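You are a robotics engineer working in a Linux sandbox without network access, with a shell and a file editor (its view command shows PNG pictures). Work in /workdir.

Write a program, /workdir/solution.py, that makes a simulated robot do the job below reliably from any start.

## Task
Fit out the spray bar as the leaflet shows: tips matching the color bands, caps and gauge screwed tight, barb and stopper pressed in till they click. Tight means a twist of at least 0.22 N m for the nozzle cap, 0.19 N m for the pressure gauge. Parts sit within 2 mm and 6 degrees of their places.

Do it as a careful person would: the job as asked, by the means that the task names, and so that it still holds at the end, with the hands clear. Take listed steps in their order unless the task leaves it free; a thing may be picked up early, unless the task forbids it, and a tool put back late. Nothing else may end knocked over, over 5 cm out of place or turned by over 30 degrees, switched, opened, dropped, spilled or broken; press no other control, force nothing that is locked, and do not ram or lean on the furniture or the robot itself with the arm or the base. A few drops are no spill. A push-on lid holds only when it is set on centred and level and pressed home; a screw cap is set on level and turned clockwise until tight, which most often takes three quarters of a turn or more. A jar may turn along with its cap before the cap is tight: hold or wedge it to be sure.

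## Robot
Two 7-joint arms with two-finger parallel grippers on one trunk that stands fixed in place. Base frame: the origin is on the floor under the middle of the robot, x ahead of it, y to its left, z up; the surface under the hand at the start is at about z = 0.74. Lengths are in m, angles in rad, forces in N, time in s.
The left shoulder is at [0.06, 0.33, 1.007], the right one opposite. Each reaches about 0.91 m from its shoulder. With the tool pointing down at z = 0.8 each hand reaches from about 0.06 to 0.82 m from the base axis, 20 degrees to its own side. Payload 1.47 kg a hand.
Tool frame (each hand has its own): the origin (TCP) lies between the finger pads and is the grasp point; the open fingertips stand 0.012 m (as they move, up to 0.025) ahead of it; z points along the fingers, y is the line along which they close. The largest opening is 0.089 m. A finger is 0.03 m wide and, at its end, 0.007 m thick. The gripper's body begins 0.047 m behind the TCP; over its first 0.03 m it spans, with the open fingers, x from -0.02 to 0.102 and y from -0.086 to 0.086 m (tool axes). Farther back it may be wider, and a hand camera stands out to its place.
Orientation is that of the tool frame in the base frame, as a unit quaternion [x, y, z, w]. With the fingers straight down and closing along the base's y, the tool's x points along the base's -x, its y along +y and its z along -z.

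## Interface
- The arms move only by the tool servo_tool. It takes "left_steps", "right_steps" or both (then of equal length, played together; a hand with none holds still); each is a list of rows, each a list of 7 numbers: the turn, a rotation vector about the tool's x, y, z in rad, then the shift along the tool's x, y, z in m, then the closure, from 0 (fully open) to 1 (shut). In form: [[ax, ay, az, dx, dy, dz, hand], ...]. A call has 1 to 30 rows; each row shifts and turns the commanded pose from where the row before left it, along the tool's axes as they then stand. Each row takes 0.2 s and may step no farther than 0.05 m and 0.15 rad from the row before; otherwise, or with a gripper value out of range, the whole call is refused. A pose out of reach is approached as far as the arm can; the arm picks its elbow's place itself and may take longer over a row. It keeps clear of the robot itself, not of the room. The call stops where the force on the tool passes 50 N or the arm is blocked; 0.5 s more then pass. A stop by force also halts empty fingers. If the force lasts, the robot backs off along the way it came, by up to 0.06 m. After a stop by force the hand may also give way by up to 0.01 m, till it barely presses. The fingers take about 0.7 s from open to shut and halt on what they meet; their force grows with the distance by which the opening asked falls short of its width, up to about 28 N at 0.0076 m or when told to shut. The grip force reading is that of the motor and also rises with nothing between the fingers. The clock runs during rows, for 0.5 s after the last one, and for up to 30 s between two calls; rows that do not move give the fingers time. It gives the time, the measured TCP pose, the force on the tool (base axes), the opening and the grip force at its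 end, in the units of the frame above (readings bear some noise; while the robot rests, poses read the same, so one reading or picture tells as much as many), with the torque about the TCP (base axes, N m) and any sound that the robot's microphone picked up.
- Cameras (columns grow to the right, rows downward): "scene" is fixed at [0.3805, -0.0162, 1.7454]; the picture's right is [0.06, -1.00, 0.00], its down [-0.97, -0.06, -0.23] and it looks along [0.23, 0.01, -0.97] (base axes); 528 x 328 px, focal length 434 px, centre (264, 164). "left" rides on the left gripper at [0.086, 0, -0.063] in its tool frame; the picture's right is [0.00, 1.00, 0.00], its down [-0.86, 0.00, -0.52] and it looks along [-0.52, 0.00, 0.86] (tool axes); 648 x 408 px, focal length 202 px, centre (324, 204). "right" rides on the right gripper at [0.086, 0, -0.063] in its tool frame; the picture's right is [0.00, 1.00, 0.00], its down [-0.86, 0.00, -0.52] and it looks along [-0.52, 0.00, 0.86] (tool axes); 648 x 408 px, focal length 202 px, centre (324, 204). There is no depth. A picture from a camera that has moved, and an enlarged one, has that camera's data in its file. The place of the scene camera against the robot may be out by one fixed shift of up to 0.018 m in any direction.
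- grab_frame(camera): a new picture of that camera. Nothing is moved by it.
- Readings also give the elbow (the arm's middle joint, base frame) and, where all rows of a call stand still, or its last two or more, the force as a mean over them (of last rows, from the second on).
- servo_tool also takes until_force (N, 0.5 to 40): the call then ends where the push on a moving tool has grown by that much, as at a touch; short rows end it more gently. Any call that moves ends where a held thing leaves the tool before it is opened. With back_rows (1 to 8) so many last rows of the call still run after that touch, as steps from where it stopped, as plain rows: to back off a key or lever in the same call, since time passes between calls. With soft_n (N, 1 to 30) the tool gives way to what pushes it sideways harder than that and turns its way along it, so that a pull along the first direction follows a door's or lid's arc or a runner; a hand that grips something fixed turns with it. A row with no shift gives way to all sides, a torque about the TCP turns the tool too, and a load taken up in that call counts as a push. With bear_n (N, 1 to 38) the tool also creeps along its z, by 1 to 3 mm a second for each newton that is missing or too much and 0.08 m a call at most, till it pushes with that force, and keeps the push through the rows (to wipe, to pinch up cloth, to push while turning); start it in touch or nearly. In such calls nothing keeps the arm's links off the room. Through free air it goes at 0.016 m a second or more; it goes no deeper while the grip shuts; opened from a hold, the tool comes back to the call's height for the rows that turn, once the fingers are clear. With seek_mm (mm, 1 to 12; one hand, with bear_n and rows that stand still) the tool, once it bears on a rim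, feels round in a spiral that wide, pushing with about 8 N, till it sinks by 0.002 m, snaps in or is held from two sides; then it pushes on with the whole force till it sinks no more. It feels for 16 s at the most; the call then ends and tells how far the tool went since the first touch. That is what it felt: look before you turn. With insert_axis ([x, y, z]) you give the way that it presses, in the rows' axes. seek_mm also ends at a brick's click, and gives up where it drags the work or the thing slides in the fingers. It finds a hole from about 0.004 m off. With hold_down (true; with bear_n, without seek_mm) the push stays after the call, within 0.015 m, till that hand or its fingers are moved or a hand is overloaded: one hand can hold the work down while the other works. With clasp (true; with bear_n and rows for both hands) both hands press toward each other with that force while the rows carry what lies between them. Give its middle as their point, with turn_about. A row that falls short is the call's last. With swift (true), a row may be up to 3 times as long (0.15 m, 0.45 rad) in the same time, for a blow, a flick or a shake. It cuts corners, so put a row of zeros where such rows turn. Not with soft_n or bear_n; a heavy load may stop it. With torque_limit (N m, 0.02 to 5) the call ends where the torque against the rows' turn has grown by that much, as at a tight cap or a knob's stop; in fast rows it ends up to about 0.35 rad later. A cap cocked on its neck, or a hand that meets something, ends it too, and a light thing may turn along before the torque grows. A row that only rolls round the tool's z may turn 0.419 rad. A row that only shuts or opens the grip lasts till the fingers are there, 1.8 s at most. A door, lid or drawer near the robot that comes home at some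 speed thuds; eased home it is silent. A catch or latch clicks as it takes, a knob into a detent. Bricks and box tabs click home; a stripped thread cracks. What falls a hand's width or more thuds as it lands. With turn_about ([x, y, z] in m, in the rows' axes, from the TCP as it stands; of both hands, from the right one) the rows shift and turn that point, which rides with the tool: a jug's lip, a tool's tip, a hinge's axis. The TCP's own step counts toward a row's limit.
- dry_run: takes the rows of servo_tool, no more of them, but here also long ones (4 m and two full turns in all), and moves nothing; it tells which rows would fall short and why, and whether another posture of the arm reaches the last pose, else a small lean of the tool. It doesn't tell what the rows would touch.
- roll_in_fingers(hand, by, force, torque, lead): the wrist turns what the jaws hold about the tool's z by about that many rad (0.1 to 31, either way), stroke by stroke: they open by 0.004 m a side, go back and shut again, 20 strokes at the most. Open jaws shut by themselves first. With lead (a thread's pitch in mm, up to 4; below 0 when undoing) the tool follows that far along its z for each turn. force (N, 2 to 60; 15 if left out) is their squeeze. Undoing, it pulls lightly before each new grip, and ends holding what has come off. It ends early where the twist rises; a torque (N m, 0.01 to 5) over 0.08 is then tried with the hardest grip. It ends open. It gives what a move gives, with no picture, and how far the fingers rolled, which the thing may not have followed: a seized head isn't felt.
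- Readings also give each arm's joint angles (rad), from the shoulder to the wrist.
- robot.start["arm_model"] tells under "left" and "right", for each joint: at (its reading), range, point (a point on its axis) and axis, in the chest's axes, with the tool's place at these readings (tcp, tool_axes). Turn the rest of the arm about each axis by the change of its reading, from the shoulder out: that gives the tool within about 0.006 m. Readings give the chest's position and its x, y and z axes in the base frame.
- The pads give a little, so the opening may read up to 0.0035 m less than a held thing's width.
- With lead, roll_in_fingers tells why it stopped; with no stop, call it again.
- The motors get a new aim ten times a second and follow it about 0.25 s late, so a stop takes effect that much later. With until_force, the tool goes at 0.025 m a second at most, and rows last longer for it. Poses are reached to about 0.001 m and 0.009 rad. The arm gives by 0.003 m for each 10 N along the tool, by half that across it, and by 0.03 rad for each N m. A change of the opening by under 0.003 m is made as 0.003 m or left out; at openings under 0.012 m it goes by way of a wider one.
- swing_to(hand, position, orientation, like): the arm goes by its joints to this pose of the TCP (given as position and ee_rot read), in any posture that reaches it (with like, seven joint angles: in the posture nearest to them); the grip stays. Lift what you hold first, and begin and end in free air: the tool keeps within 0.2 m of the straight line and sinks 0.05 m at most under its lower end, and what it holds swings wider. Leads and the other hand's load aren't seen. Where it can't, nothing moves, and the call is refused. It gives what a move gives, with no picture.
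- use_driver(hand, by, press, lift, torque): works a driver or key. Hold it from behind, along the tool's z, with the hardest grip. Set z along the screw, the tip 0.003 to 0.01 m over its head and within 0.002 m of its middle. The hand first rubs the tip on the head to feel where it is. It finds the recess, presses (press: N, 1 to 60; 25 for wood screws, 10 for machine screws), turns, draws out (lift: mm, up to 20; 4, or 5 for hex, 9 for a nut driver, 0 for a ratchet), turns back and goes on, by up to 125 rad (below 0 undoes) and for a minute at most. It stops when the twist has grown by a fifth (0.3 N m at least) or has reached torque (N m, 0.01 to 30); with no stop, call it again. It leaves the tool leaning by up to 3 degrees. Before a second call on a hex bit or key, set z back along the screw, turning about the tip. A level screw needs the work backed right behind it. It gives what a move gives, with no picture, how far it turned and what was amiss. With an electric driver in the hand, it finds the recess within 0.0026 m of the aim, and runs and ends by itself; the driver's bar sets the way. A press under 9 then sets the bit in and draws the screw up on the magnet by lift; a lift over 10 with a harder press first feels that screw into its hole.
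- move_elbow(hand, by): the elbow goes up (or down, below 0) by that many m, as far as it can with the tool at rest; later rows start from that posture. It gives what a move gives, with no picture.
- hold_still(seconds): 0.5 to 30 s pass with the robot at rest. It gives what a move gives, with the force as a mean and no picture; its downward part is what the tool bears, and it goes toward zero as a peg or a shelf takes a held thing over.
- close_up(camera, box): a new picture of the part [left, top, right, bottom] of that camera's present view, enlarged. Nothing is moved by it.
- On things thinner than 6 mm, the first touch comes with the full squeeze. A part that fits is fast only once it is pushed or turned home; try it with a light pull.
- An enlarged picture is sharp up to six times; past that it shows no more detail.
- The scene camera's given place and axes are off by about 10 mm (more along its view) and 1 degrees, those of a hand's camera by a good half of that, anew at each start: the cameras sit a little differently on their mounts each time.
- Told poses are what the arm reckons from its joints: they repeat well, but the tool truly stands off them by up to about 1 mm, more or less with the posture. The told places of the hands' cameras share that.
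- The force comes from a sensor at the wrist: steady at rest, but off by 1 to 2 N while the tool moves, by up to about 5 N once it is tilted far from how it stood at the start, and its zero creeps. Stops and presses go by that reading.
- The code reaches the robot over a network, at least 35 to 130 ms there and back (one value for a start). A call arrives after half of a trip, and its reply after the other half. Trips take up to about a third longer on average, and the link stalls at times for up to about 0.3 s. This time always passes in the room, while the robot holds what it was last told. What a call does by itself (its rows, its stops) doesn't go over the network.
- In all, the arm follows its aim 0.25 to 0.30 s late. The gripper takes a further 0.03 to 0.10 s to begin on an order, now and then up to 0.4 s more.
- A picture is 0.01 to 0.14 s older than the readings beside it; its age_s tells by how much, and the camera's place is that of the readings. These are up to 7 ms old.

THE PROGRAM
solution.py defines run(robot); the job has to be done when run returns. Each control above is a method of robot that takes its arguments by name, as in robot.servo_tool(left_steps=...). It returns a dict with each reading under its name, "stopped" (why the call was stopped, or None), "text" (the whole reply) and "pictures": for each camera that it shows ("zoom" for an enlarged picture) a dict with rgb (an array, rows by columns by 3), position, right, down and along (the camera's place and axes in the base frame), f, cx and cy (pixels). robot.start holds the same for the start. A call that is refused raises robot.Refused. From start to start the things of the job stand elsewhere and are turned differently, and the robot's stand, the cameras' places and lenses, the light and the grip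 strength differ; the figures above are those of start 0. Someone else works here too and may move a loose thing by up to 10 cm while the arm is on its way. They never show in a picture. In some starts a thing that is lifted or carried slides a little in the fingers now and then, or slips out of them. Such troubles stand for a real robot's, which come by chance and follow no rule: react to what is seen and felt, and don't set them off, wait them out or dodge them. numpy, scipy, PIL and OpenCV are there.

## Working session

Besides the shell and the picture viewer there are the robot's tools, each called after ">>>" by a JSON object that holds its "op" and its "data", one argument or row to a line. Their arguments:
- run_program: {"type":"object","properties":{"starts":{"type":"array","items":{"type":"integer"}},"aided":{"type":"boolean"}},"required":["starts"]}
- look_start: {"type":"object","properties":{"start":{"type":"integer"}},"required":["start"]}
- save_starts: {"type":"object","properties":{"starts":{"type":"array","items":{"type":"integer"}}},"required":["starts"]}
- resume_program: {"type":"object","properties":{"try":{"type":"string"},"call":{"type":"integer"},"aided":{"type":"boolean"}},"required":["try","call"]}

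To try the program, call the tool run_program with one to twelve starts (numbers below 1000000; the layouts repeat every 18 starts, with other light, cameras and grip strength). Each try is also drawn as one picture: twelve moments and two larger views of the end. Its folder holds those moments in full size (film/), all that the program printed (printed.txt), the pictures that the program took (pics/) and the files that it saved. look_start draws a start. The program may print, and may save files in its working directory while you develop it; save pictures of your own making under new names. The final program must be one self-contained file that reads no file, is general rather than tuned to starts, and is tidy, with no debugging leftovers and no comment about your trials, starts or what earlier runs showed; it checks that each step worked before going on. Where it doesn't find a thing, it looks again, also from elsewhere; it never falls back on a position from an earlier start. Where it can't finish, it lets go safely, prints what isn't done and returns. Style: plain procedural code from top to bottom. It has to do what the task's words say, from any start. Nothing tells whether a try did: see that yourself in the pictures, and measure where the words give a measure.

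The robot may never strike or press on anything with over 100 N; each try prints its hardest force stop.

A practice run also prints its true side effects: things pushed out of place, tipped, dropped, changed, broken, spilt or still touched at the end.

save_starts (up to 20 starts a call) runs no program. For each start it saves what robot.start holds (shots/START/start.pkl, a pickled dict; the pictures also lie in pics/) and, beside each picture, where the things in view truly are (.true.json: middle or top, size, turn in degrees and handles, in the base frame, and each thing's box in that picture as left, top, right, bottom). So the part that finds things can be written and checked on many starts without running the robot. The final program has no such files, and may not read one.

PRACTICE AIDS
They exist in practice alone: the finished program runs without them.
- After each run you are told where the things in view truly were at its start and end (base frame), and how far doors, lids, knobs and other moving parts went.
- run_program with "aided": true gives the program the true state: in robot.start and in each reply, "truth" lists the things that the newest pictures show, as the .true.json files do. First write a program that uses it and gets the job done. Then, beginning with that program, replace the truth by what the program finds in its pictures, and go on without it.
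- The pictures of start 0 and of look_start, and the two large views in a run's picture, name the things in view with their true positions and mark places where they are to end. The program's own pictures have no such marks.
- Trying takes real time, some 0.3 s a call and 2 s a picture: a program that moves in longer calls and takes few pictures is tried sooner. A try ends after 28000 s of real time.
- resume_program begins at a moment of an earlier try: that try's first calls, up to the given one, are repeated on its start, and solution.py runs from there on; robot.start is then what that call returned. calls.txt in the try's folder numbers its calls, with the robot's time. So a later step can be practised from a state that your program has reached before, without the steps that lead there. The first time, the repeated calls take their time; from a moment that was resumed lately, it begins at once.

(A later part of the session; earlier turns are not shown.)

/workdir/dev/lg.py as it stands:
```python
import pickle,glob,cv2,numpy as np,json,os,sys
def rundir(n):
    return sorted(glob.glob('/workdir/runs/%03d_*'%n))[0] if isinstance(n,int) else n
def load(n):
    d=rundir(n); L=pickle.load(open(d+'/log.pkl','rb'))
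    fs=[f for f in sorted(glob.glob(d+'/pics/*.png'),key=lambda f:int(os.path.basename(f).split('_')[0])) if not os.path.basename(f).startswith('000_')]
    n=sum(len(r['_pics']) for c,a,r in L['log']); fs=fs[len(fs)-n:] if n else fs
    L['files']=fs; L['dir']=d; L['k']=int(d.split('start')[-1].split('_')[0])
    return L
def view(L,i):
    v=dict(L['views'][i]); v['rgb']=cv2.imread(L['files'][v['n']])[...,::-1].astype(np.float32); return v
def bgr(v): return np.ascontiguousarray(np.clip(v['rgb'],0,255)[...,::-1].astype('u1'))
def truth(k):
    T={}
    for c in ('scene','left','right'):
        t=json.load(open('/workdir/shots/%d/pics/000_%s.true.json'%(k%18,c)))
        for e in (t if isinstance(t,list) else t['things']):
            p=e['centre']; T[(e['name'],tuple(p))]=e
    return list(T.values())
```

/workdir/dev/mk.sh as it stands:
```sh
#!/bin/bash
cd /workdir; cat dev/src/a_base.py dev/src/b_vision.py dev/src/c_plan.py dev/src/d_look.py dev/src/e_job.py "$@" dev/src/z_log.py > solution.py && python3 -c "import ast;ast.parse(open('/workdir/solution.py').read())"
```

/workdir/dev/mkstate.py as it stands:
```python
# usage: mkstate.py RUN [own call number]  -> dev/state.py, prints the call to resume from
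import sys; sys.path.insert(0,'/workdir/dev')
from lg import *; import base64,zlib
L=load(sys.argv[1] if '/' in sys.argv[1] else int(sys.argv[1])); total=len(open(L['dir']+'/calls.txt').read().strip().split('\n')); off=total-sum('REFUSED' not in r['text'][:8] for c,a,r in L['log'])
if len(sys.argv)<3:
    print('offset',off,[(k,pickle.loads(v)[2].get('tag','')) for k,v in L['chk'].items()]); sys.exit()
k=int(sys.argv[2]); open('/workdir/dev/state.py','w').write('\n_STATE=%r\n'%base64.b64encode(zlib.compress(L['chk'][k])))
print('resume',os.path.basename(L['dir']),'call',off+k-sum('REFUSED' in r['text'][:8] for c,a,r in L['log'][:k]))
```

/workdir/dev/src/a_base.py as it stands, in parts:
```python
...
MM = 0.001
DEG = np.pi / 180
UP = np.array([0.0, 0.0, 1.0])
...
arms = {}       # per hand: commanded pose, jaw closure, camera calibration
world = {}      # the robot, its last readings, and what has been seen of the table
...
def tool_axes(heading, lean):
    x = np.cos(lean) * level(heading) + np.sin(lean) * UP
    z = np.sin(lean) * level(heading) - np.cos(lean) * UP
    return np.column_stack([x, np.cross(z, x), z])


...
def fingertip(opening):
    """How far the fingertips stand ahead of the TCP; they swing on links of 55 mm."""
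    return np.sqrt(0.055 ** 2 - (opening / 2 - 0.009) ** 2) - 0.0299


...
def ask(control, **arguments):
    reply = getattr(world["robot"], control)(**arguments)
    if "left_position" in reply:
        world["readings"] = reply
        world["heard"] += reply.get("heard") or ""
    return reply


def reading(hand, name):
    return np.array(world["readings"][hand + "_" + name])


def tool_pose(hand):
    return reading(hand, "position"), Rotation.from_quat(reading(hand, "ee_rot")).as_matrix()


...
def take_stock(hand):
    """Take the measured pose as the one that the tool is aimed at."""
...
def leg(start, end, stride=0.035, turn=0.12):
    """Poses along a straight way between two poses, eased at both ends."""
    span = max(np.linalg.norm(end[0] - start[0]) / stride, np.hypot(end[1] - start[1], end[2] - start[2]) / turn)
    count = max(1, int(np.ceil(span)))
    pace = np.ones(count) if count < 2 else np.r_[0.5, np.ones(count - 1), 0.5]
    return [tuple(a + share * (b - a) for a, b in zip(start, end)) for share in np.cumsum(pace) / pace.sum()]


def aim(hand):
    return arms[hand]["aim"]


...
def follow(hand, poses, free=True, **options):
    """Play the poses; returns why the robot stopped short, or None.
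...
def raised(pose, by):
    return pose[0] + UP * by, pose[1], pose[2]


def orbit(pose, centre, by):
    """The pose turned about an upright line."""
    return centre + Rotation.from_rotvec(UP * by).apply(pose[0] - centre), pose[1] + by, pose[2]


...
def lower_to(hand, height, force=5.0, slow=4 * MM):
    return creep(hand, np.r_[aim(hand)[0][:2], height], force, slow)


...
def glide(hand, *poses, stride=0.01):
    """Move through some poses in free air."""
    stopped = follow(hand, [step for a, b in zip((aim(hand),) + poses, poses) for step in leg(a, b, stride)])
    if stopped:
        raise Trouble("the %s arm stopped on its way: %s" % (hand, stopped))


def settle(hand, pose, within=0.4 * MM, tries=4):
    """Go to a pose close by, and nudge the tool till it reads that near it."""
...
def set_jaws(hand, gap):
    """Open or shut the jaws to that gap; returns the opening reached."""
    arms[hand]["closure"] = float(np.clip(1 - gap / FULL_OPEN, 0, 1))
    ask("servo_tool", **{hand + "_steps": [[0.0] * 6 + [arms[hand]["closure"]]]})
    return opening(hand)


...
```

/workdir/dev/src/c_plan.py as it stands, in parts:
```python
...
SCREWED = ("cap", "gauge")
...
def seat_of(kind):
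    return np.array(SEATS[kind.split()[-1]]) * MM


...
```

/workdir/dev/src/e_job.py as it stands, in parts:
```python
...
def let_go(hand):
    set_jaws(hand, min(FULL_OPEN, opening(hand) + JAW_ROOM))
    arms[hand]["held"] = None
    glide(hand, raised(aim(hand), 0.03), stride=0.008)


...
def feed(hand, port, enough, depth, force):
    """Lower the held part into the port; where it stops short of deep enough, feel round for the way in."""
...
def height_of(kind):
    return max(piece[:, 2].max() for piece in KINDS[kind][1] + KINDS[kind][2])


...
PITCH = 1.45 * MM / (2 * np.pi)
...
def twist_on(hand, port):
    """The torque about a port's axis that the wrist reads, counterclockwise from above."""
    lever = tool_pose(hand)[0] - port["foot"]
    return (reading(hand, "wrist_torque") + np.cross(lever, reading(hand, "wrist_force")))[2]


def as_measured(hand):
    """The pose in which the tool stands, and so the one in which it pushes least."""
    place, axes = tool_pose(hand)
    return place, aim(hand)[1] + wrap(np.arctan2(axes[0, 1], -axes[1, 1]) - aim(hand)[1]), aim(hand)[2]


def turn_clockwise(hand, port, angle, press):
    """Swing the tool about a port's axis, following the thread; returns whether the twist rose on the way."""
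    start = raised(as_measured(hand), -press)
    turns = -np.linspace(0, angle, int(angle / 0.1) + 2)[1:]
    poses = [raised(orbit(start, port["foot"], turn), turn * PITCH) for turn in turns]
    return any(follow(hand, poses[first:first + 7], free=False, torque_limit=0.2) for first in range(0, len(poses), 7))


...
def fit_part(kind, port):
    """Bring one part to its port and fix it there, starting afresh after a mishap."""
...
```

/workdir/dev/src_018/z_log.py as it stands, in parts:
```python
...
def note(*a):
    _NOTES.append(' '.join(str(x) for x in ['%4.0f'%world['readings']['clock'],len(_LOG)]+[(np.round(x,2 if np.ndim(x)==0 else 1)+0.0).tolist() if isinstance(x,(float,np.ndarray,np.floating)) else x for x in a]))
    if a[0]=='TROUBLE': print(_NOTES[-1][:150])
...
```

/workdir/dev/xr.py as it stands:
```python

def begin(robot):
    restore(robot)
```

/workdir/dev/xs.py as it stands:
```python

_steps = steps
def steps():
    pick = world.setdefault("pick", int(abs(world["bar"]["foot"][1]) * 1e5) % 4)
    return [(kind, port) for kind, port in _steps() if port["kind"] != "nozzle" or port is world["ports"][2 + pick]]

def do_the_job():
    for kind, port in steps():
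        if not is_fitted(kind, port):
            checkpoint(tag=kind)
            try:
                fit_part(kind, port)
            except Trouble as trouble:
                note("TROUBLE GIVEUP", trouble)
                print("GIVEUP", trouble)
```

View /workdir/v/a.png

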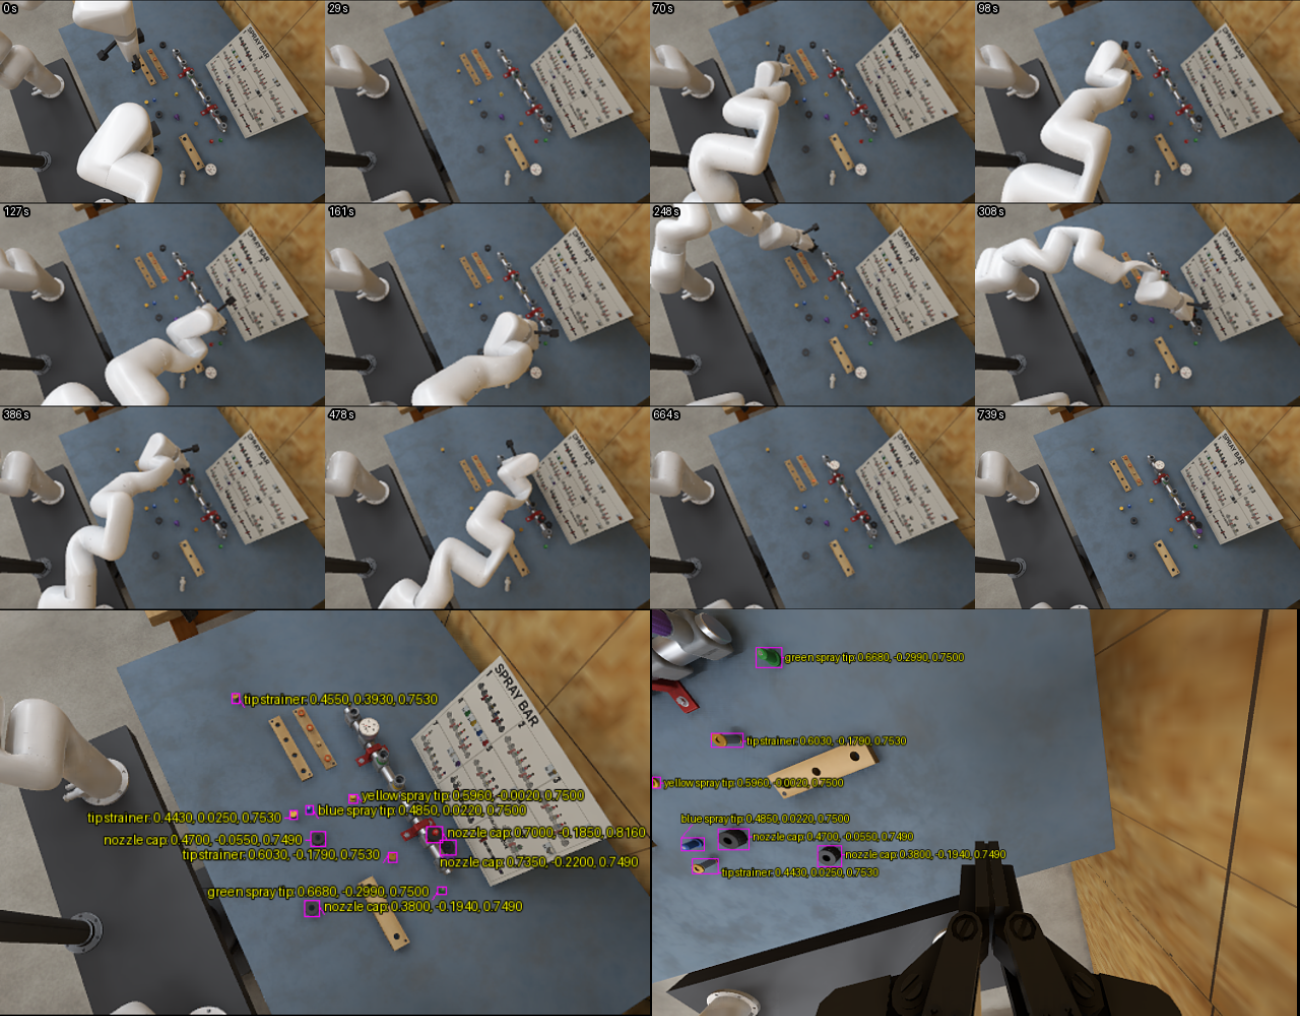

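```bash
cd /workdir; python3 dev/mkstate.py runs/019_start7; python3 dev/mkstate.py runs/019_start7 299; cat > dev/x8.py <<'E'

def raw(hand, n, **options):
    rows = [[0.0] * 6 + [arms[hand]["closure"]]] * n
    if "bear_n" in options: options["insert_axis"] = (-tool_pose(hand)[1][2]).tolist()
    r = ask("servo_tool", **{hand + "_steps": rows}, **options)
    place, axes = tool_pose(hand)
    options.pop("insert_axis", 0)
    note("raw", options, (place - world["ref"]) / MM, np.degrees(np.arctan2(axes[2, 0], -axes[2, 2])), reading(hand, "wrist_force"), r.get("heard"), r["stopped"])

def press_in(hand, port, kind):
    depth = seat_of(kind)[0]
    feed(hand, port, 5 * MM, depth, 10.0)
    let_go(hand)
    top = height_of(kind) - depth
    heading, lean = aim(hand)[1], np.clip(aim(hand)[2], 30 * DEG, 45 * DEG)
    edge = tool_axes(heading, lean) @ (-14.5 * MM, 0, fingertip(0) - MM)
    pose = (port["foot"] + UP * (top + MM) - edge, heading, lean)
    glide(hand, raised(pose, max(0.012, aim(hand)[0][2] - pose[0][2])))
    set_jaws(hand, 0)
    world["ref"] = pose[0]
    for variant in range(3):
        settle(hand, raised(pose, 0.012), 0.6 * MM, 2)
        lower_to(hand, pose[0][2] - 3 * MM, 4.0, 10 * MM)
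        raw(hand, 2)
        if variant == 0:
            raw(hand, 12, bear_n=20.0)
            raw(hand, 3)
            raw(hand, 10, bear_n=2.0)
            raw(hand, 3)
        elif variant == 1:
            raw(hand, 12, bear_n=20.0, soft_n=1.5)
            raw(hand, 3)
            raw(hand, 12, bear_n=38.0, soft_n=1.5)
            raw(hand, 3)
            raw(hand, 10, bear_n=2.0, soft_n=1.5)
            raw(hand, 3)
        else:
            raw(hand, 12, bear_n=30.0)
            raw(hand, 10, soft_n=1.0)
            raw(hand, 3)
            raw(hand, 10, bear_n=2.0)
        take_stock(hand)
        arms[hand]["aim"] = (aim(hand)[0], heading, lean)
        a = aim(hand)
        follow(hand, leg(a, raised(a, 0.02), 0.005), free=False)
        note("rose", (tool_pose(hand)[0] - a[0]) / MM)
        take_stock(hand)
E
dev/mk.sh dev/xs.py dev/x8.py dev/state.py dev/xr.py
```

```text
offset 0 [(30, 'strainer'), (54, 'gasket'), (98, 'green tip'), (125, 'cap'), (176, 'gauge'), (264, 'barb'), (299, 'stopper')]
resume 019_start7 call 299
```

>>> {"op": "resume_program", "data": {
  "try": "019_start7",
  "call": 299
}}

```text
start 7: the program ran to its end; ended at 651 s after 53 calls; force stops 0; side effects: none; picture: runs/020_start7/film.png
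truly, at the start (base frame, m): tip strainer middle [0.381, 0.036, 0.753], turned 125.0 degrees; tip gasket middle [0.596, 0.333, 0.753], turned -75.0 degrees; green spray tip middle [0.46, -0.103, 0.75], turned -15.0 degrees; tip strainer middle [0.586, 0.395, 0.753], turned 31.0 degrees; tip gasket middle [0.59, 0.27, 0.757], turned -90.0 degrees; yellow spray tip middle [0.562, 0.107, 0.75], turned 58.0 degrees; tip strainer middle [0.369, -0.012, 0.753], turned -134.0 degrees; tip gasket middle [0.59, 0.22, 0.757], turned -90.0 degrees; blue spray tip middle [0.608, 0.091, 0.75], turned 65.0 degrees; tip strainer middle [0.45, 0.37, 0.753], turned -83.0 degrees; tip gasket middle [0.59, 0.17, 0.757], turned -90.0 degrees; red spray tip middle [0.589, -0.046, 0.75], turned 106.0 degrees; nozzle cap middle [0.666, 0.249, 0.749], turned -136.0 degrees; nozzle cap middle [0.531, -0.004, 0.749], turned -172.0 degrees; nozzle cap middle [0.626, -0.291, 0.749], turned -164.0 degrees; nozzle cap middle [0.648, -0.024, 0.749], turned -46.0 degrees
truly, at the end (base frame, m): tip strainer middle [0.381, 0.036, 0.753], turned 125.0 degrees; tip gasket middle [0.596, 0.333, 0.753], turned -75.0 degrees; green spray tip middle [0.7, 0.09, 0.827], turned 14.0 degrees; tip strainer middle [0.586, 0.395, 0.753], turned 31.0 degrees; tip gasket middle [0.59, 0.27, 0.757], turned -90.0 degrees; yellow spray tip middle [0.562, 0.107, 0.75], turned 58.0 degrees; tip strainer middle [0.7, 0.09, 0.799], turned -49.0 degrees; tip gasket middle [0.59, 0.22, 0.757], turned -90.0 degrees; blue spray tip middle [0.608, 0.091, 0.75], turned 65.0 degrees; tip strainer middle [0.45, 0.37, 0.753], turned -83.0 degrees; tip gasket middle [0.7, 0.09, 0.815], turned -97.0 degrees; red spray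 tip middle [0.589, -0.046, 0.75], turned 106.0 degrees; nozzle cap middle [0.7, 0.09, 0.816], turned -149.0 degrees; nozzle cap middle [0.531, -0.004, 0.749], turned -172.0 degrees; nozzle cap middle [0.626, -0.291, 0.749], turned -164.0 degrees; nozzle cap middle [0.648, -0.024, 0.749], turned -46.0 degrees
```

```bash
cd /workdir; cut -c1-200 runs/020_start7/notes.txt
```

```text
 551 0 PLAN stopper [439.6, 0.3]  right 3.84 [-40.9, -25.0, 10.0, 65.0] 7.5 -18.0
 560 3 hover stopper [0.1, 0.4, 0.0] 0.59
 567 6 down False [0.2, -0.4, 0.3] [-1.3, 1.2, -0.2]
 568 8 shut 23.9 28.1 [-1.4, 1.3, 0.0]
 580 12 held stopper [0.1, 0.1] 0.4 slid [1.1, 0.1, -1.8] -2.44 0.43 23.9
 580 13 port flush port [1.3, -0.3] 0.99
 589 19 feed [0.0, 0.0] True 7.43 0.52 [-0.3, -0.2] [-0.1, 0.3, 0.4]
 600 27 raw {} [0.2, -0.3, 2.4] 45.09 [-0.5, 0.3, -0.2] None None
 602 28 raw {'bear_n': 20.0} [1.1, -0.2, 1.0] 45.97 [-8.9, -2.7, 19.9] snap None
 604 29 raw {} [1.1, -0.2, 1.0] 45.97 [-9.5, -2.6, 20.0] None None
 606 30 raw {'bear_n': 2.0} [1.1, 0.0, 1.3] 45.22 [1.1, -0.9, 2.3] None None
 608 31 raw {} [1.1, 0.1, 1.3] 45.22 [1.3, -0.8, 2.4] None None
 609 32 rose [-0.9, 0.1, 19.4]
 614 35 raw {} [0.4, 0.3, 1.3] 45.11 [-0.5, 0.2, -0.1] None None
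 617 36 raw {'bear_n': 20.0, 'soft_n': 1.5} [-0.1, 0.1, 0.8] 46.88 [-0.2, 0.1, 19.0] None None
 618 37 raw {} [-0.1, 0.1, 0.8] 46.88 [-0.4, 0.4, 19.1] None None
 621 38 raw {'bear_n': 38.0, 'soft_n': 1.5} [-1.6, -0.4, -0.1] 50.19 [-2.3, 0.5, 37.9] None None
 622 39 raw {} [-1.6, -0.4, -0.1] 50.19 [-2.3, 0.5, 37.9] None None
 625 40 raw {'bear_n': 2.0, 'soft_n': 1.5} [-4.2, -0.8, 0.6] 48.61 [1.5, 0.3, 2.4] None None
 626 41 raw {} [-4.2, -0.8, 0.6] 48.61 [1.8, 0.2, 2.1] None None
 628 42 rose [-1.4, -0.2, 17.5]
 633 46 raw {} [0.9, -0.1, 1.1] 45.08 [-0.5, 0.3, 0.1] None None
 636 47 raw {'bear_n': 30.0} [0.2, 0.0, 0.6] 46.33 [-16.0, -3.2, 29.7] None None
 639 48 raw {'soft_n': 1.0} [-4.4, -1.2, 1.3] 45.21 [0.1, 0.5, 0.3] None None
 640 49 raw {} [-4.4, -1.2, 1.3] 45.21 [0.0, 0.4, -0.1] None None
 643 50 raw {'bear_n': 2.0} [-4.4, -1.2, 1.3] 45.36 [-0.4, 0.6, 2.3] None None
 644 51 rose [0.3, 0.2, 18.2]
```

```bash
cd /workdir; grep -h "True" runs/019_start*/notes.txt | grep " turn " | cut -c1-120; python3 dev/mkstate.py runs/019_start7 125; cat > dev/x9.py <<'E'

def screw_tight(hand, port, stroke):
    held, (first, last), home = arms[hand]["held"], stroke, aim(hand)
    turned, slow_from = 0.0, (335 if held["kind"] == "cap" else 1040) * DEG
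    while True:
        start = aim(hand)[1]
        if turned < slow_from - 0.01:
            turn_clockwise(hand, port, min(aim(hand)[1] - last, slow_from - turned), 2.5 * MM * (turned < np.pi))
            turned += start - aim(hand)[1]
        else:
            log = []
            for step in range(36):
                follow(hand, [orbit(aim(hand), port["foot"], -2.5 * DEG)] * 2, free=False)
                log.append((round(np.degrees(turned + start - as_measured(hand)[1])), round(100 * (twist_on(hand, port) - idle)), round(np.linalg.norm(reading(hand, "wrist_force")[:2])), world["heard"]))
                world["heard"] = ""
            note("curve", " ".join("%d:%d(%d)%s" % entry for entry in log))
            set_jaws(hand, held["width"] + 9 * MM)
            note("open", twist_on(hand, port) - idle)
            return
        set_jaws(hand, held["width"] + 9 * MM)
        regrip = raised(orbit(home, port["foot"], first - home[1]), -turned * PITCH)
        follow(hand, [orbit(regrip, port["foot"], turn) for turn in np.linspace(aim(hand)[1] - first, 0, 18)[1:]])
        settle(hand, regrip, MM, 1)
        idle = twist_on(hand, port)
        set_jaws(hand, 0)

def do_the_job():
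    for kind, port in steps():
        if kind in SCREWED:
            fit_part(kind, port)
E
dev/mk.sh dev/xs.py dev/x9.py dev/state.py dev/xr.py
```

```text
 324 181 turn 361.61 -1.9 9.75 [-2.1, 2.9, 1.0] 0.22 True 
 335 188 turn 365.38 -1.5 9.31 [3.6, -3.6, -0.4] 0.28 True 
 536 296 turn 1070.91 -3.6 9.89 [0.5, 0.9, 0.2] 0.28 True 
 396 205 turn 374.46 -2.7 10.9 [5.2, -3.4, -0.3] 0.27 True 
 406 211 turn 394.52 -0.8 8.99 [1.3, -1.9, 1.0] 0.48 True 
 578 301 turn 1074.87 -4.0 10.58 [1.1, -3.1, 0.1] 0.32 True 
 396 203 turn 436.17 -1.9 12.1 [2.2, 2.2, 0.3] 0.2 True 
 405 209 turn 438.98 -2.0 12.21 [2.1, -1.0, -0.2] 0.43 True 
 599 299 turn 1081.72 -4.4 10.69 [-0.3, 0.5, -0.2] 0.69 True 
1148 447 turn 368.2 -1.7 9.8 [-0.6, -0.9, 0.3] 0.33 True 
1346 543 turn 1075.05 -3.9 10.81 [-0.6, 0.2, -0.4] 0.33 True 
 303 174 turn 358.38 -1.3 9.05 [-2.6, -1.4, 1.1] 0.32 True 
 470 262 turn 1079.75 -3.91 10.29 [0.9, -1.8, 0.5] 0.44 True 
 300 176 turn 370.32 -2.0 9.92 [-1.7, -0.1, 0.7] 0.34 True 
 477 273 turn 1079.2 -4.6 11.3 [-0.1, -2.8, -0.5] 0.76 True 
resume 019_start7 call 125
```

>>> {"op": "resume_program", "data": {
  "try": "019_start7",
  "call": 125
}}

```text
start 7: the program ran to its end; ended at 558 s after 217 calls; force stops 0; side effects: none; picture: runs/021_start7/film.png
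truly, at the start (base frame, m): tip strainer middle [0.381, 0.036, 0.753], turned 125.0 degrees; tip gasket middle [0.596, 0.333, 0.753], turned -75.0 degrees; green spray tip middle [0.46, -0.103, 0.75], turned -15.0 degrees; tip strainer middle [0.586, 0.395, 0.753], turned 31.0 degrees; tip gasket middle [0.59, 0.27, 0.757], turned -90.0 degrees; yellow spray tip middle [0.562, 0.107, 0.75], turned 58.0 degrees; tip strainer middle [0.369, -0.012, 0.753], turned -134.0 degrees; tip gasket middle [0.59, 0.22, 0.757], turned -90.0 degrees; blue spray tip middle [0.608, 0.091, 0.75], turned 65.0 degrees; tip strainer middle [0.45, 0.37, 0.753], turned -83.0 degrees; tip gasket middle [0.59, 0.17, 0.757], turned -90.0 degrees; red spray tip middle [0.589, -0.046, 0.75], turned 106.0 degrees; nozzle cap middle [0.666, 0.249, 0.749], turned -136.0 degrees; nozzle cap middle [0.531, -0.004, 0.749], turned -172.0 degrees; nozzle cap middle [0.626, -0.291, 0.749], turned -164.0 degrees; nozzle cap middle [0.648, -0.024, 0.749], turned -46.0 degrees
truly, at the end (base frame, m): tip strainer middle [0.381, 0.036, 0.753], turned 125.0 degrees; tip gasket middle [0.596, 0.333, 0.753], turned -75.0 degrees; green spray tip middle [0.7, 0.09, 0.827], turned 5.0 degrees; tip strainer middle [0.586, 0.395, 0.753], turned 31.0 degrees; tip gasket middle [0.59, 0.27, 0.757], turned -90.0 degrees; yellow spray tip middle [0.562, 0.107, 0.75], turned 58.0 degrees; tip strainer middle [0.7, 0.09, 0.799], turned -51.0 degrees; tip gasket middle [0.59, 0.22, 0.757], turned -90.0 degrees; blue spray tip middle [0.608, 0.091, 0.75], turned 65.0 degrees; tip strainer middle [0.45, 0.37, 0.753], turned -83.0 degrees; tip gasket middle [0.7, 0.09, 0.815], turned -104.0 degrees; red spray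 tip middle [0.589, -0.046, 0.75], turned 106.0 degrees; nozzle cap middle [0.7, 0.09, 0.816], turned -156.0 degrees; nozzle cap middle [0.531, -0.004, 0.749], turned -172.0 degrees; nozzle cap middle [0.626, -0.291, 0.749], turned -164.0 degrees; nozzle cap middle [0.648, -0.024, 0.749], turned -46.0 degrees
```

```bash
cd /workdir; grep -E "curve|open|feed|TROUBLE" runs/021_start7/notes.txt | cut -c1-700
```

```text
 257 25 feed [0.0, 0.0] True 7.65 -6.27 [-0.2, -1.2] [0.9, -0.6, 0.3]
 341 86 curve 337:1(4) 340:1(5) 342:1(3) 345:0(3) 347:2(4) 350:1(3) 352:6(3) 355:18(5) 357:24(2) 359:28(3) 362:35(3) 364:40(4) 367:47(3) 369:46(4) 371:41(5) 374:52(5) 377:50(6) 379:49(8) 382:30(9) 384:38(11) 387:41(13) 389:53(14) 392:9(16) 395:14(13) 397:16(12) 399:24(13) 402:36(9) 404:44(9) 406:53(6) 409:52(9) 412:30(10) 414:40(13) 417:42(15) 419:45(14) 422:10(14) 425:17(12)
 343 87 open -0.02
 382 109 feed [0.0, 0.0] True 6.29 10.49 [1.3, 0.0] [1.6, 0.2, 1.0]
 549 212 curve 1043:3(2) 1045:4(3) 1048:4(3) 1050:4(2) 1053:7(3) 1055:11(2) 1058:13(3) 1060:16(3) 1062:19(3) 1065:23(3) 1067:24(3) 1069:26(3) 1072:30(3) 1074:32(3) 1077:32(3) 1079:46(3) 1082:63(4) 1084:82(3) 1086:93(4) 1089:78(3) 1092:72(3) 1094:65(3) 1096:56(4) 1100:40(4) 1102:43(5) 1104:61(4) 1106:77(3) 1109:85(3) 1111:73(3) 1114:69(4) 1117:60(4) 1119:55(4) 1122:35(5) 1124:38(5) 1127:57(4) 1129:70(4)
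 550 213 open -0.1
```

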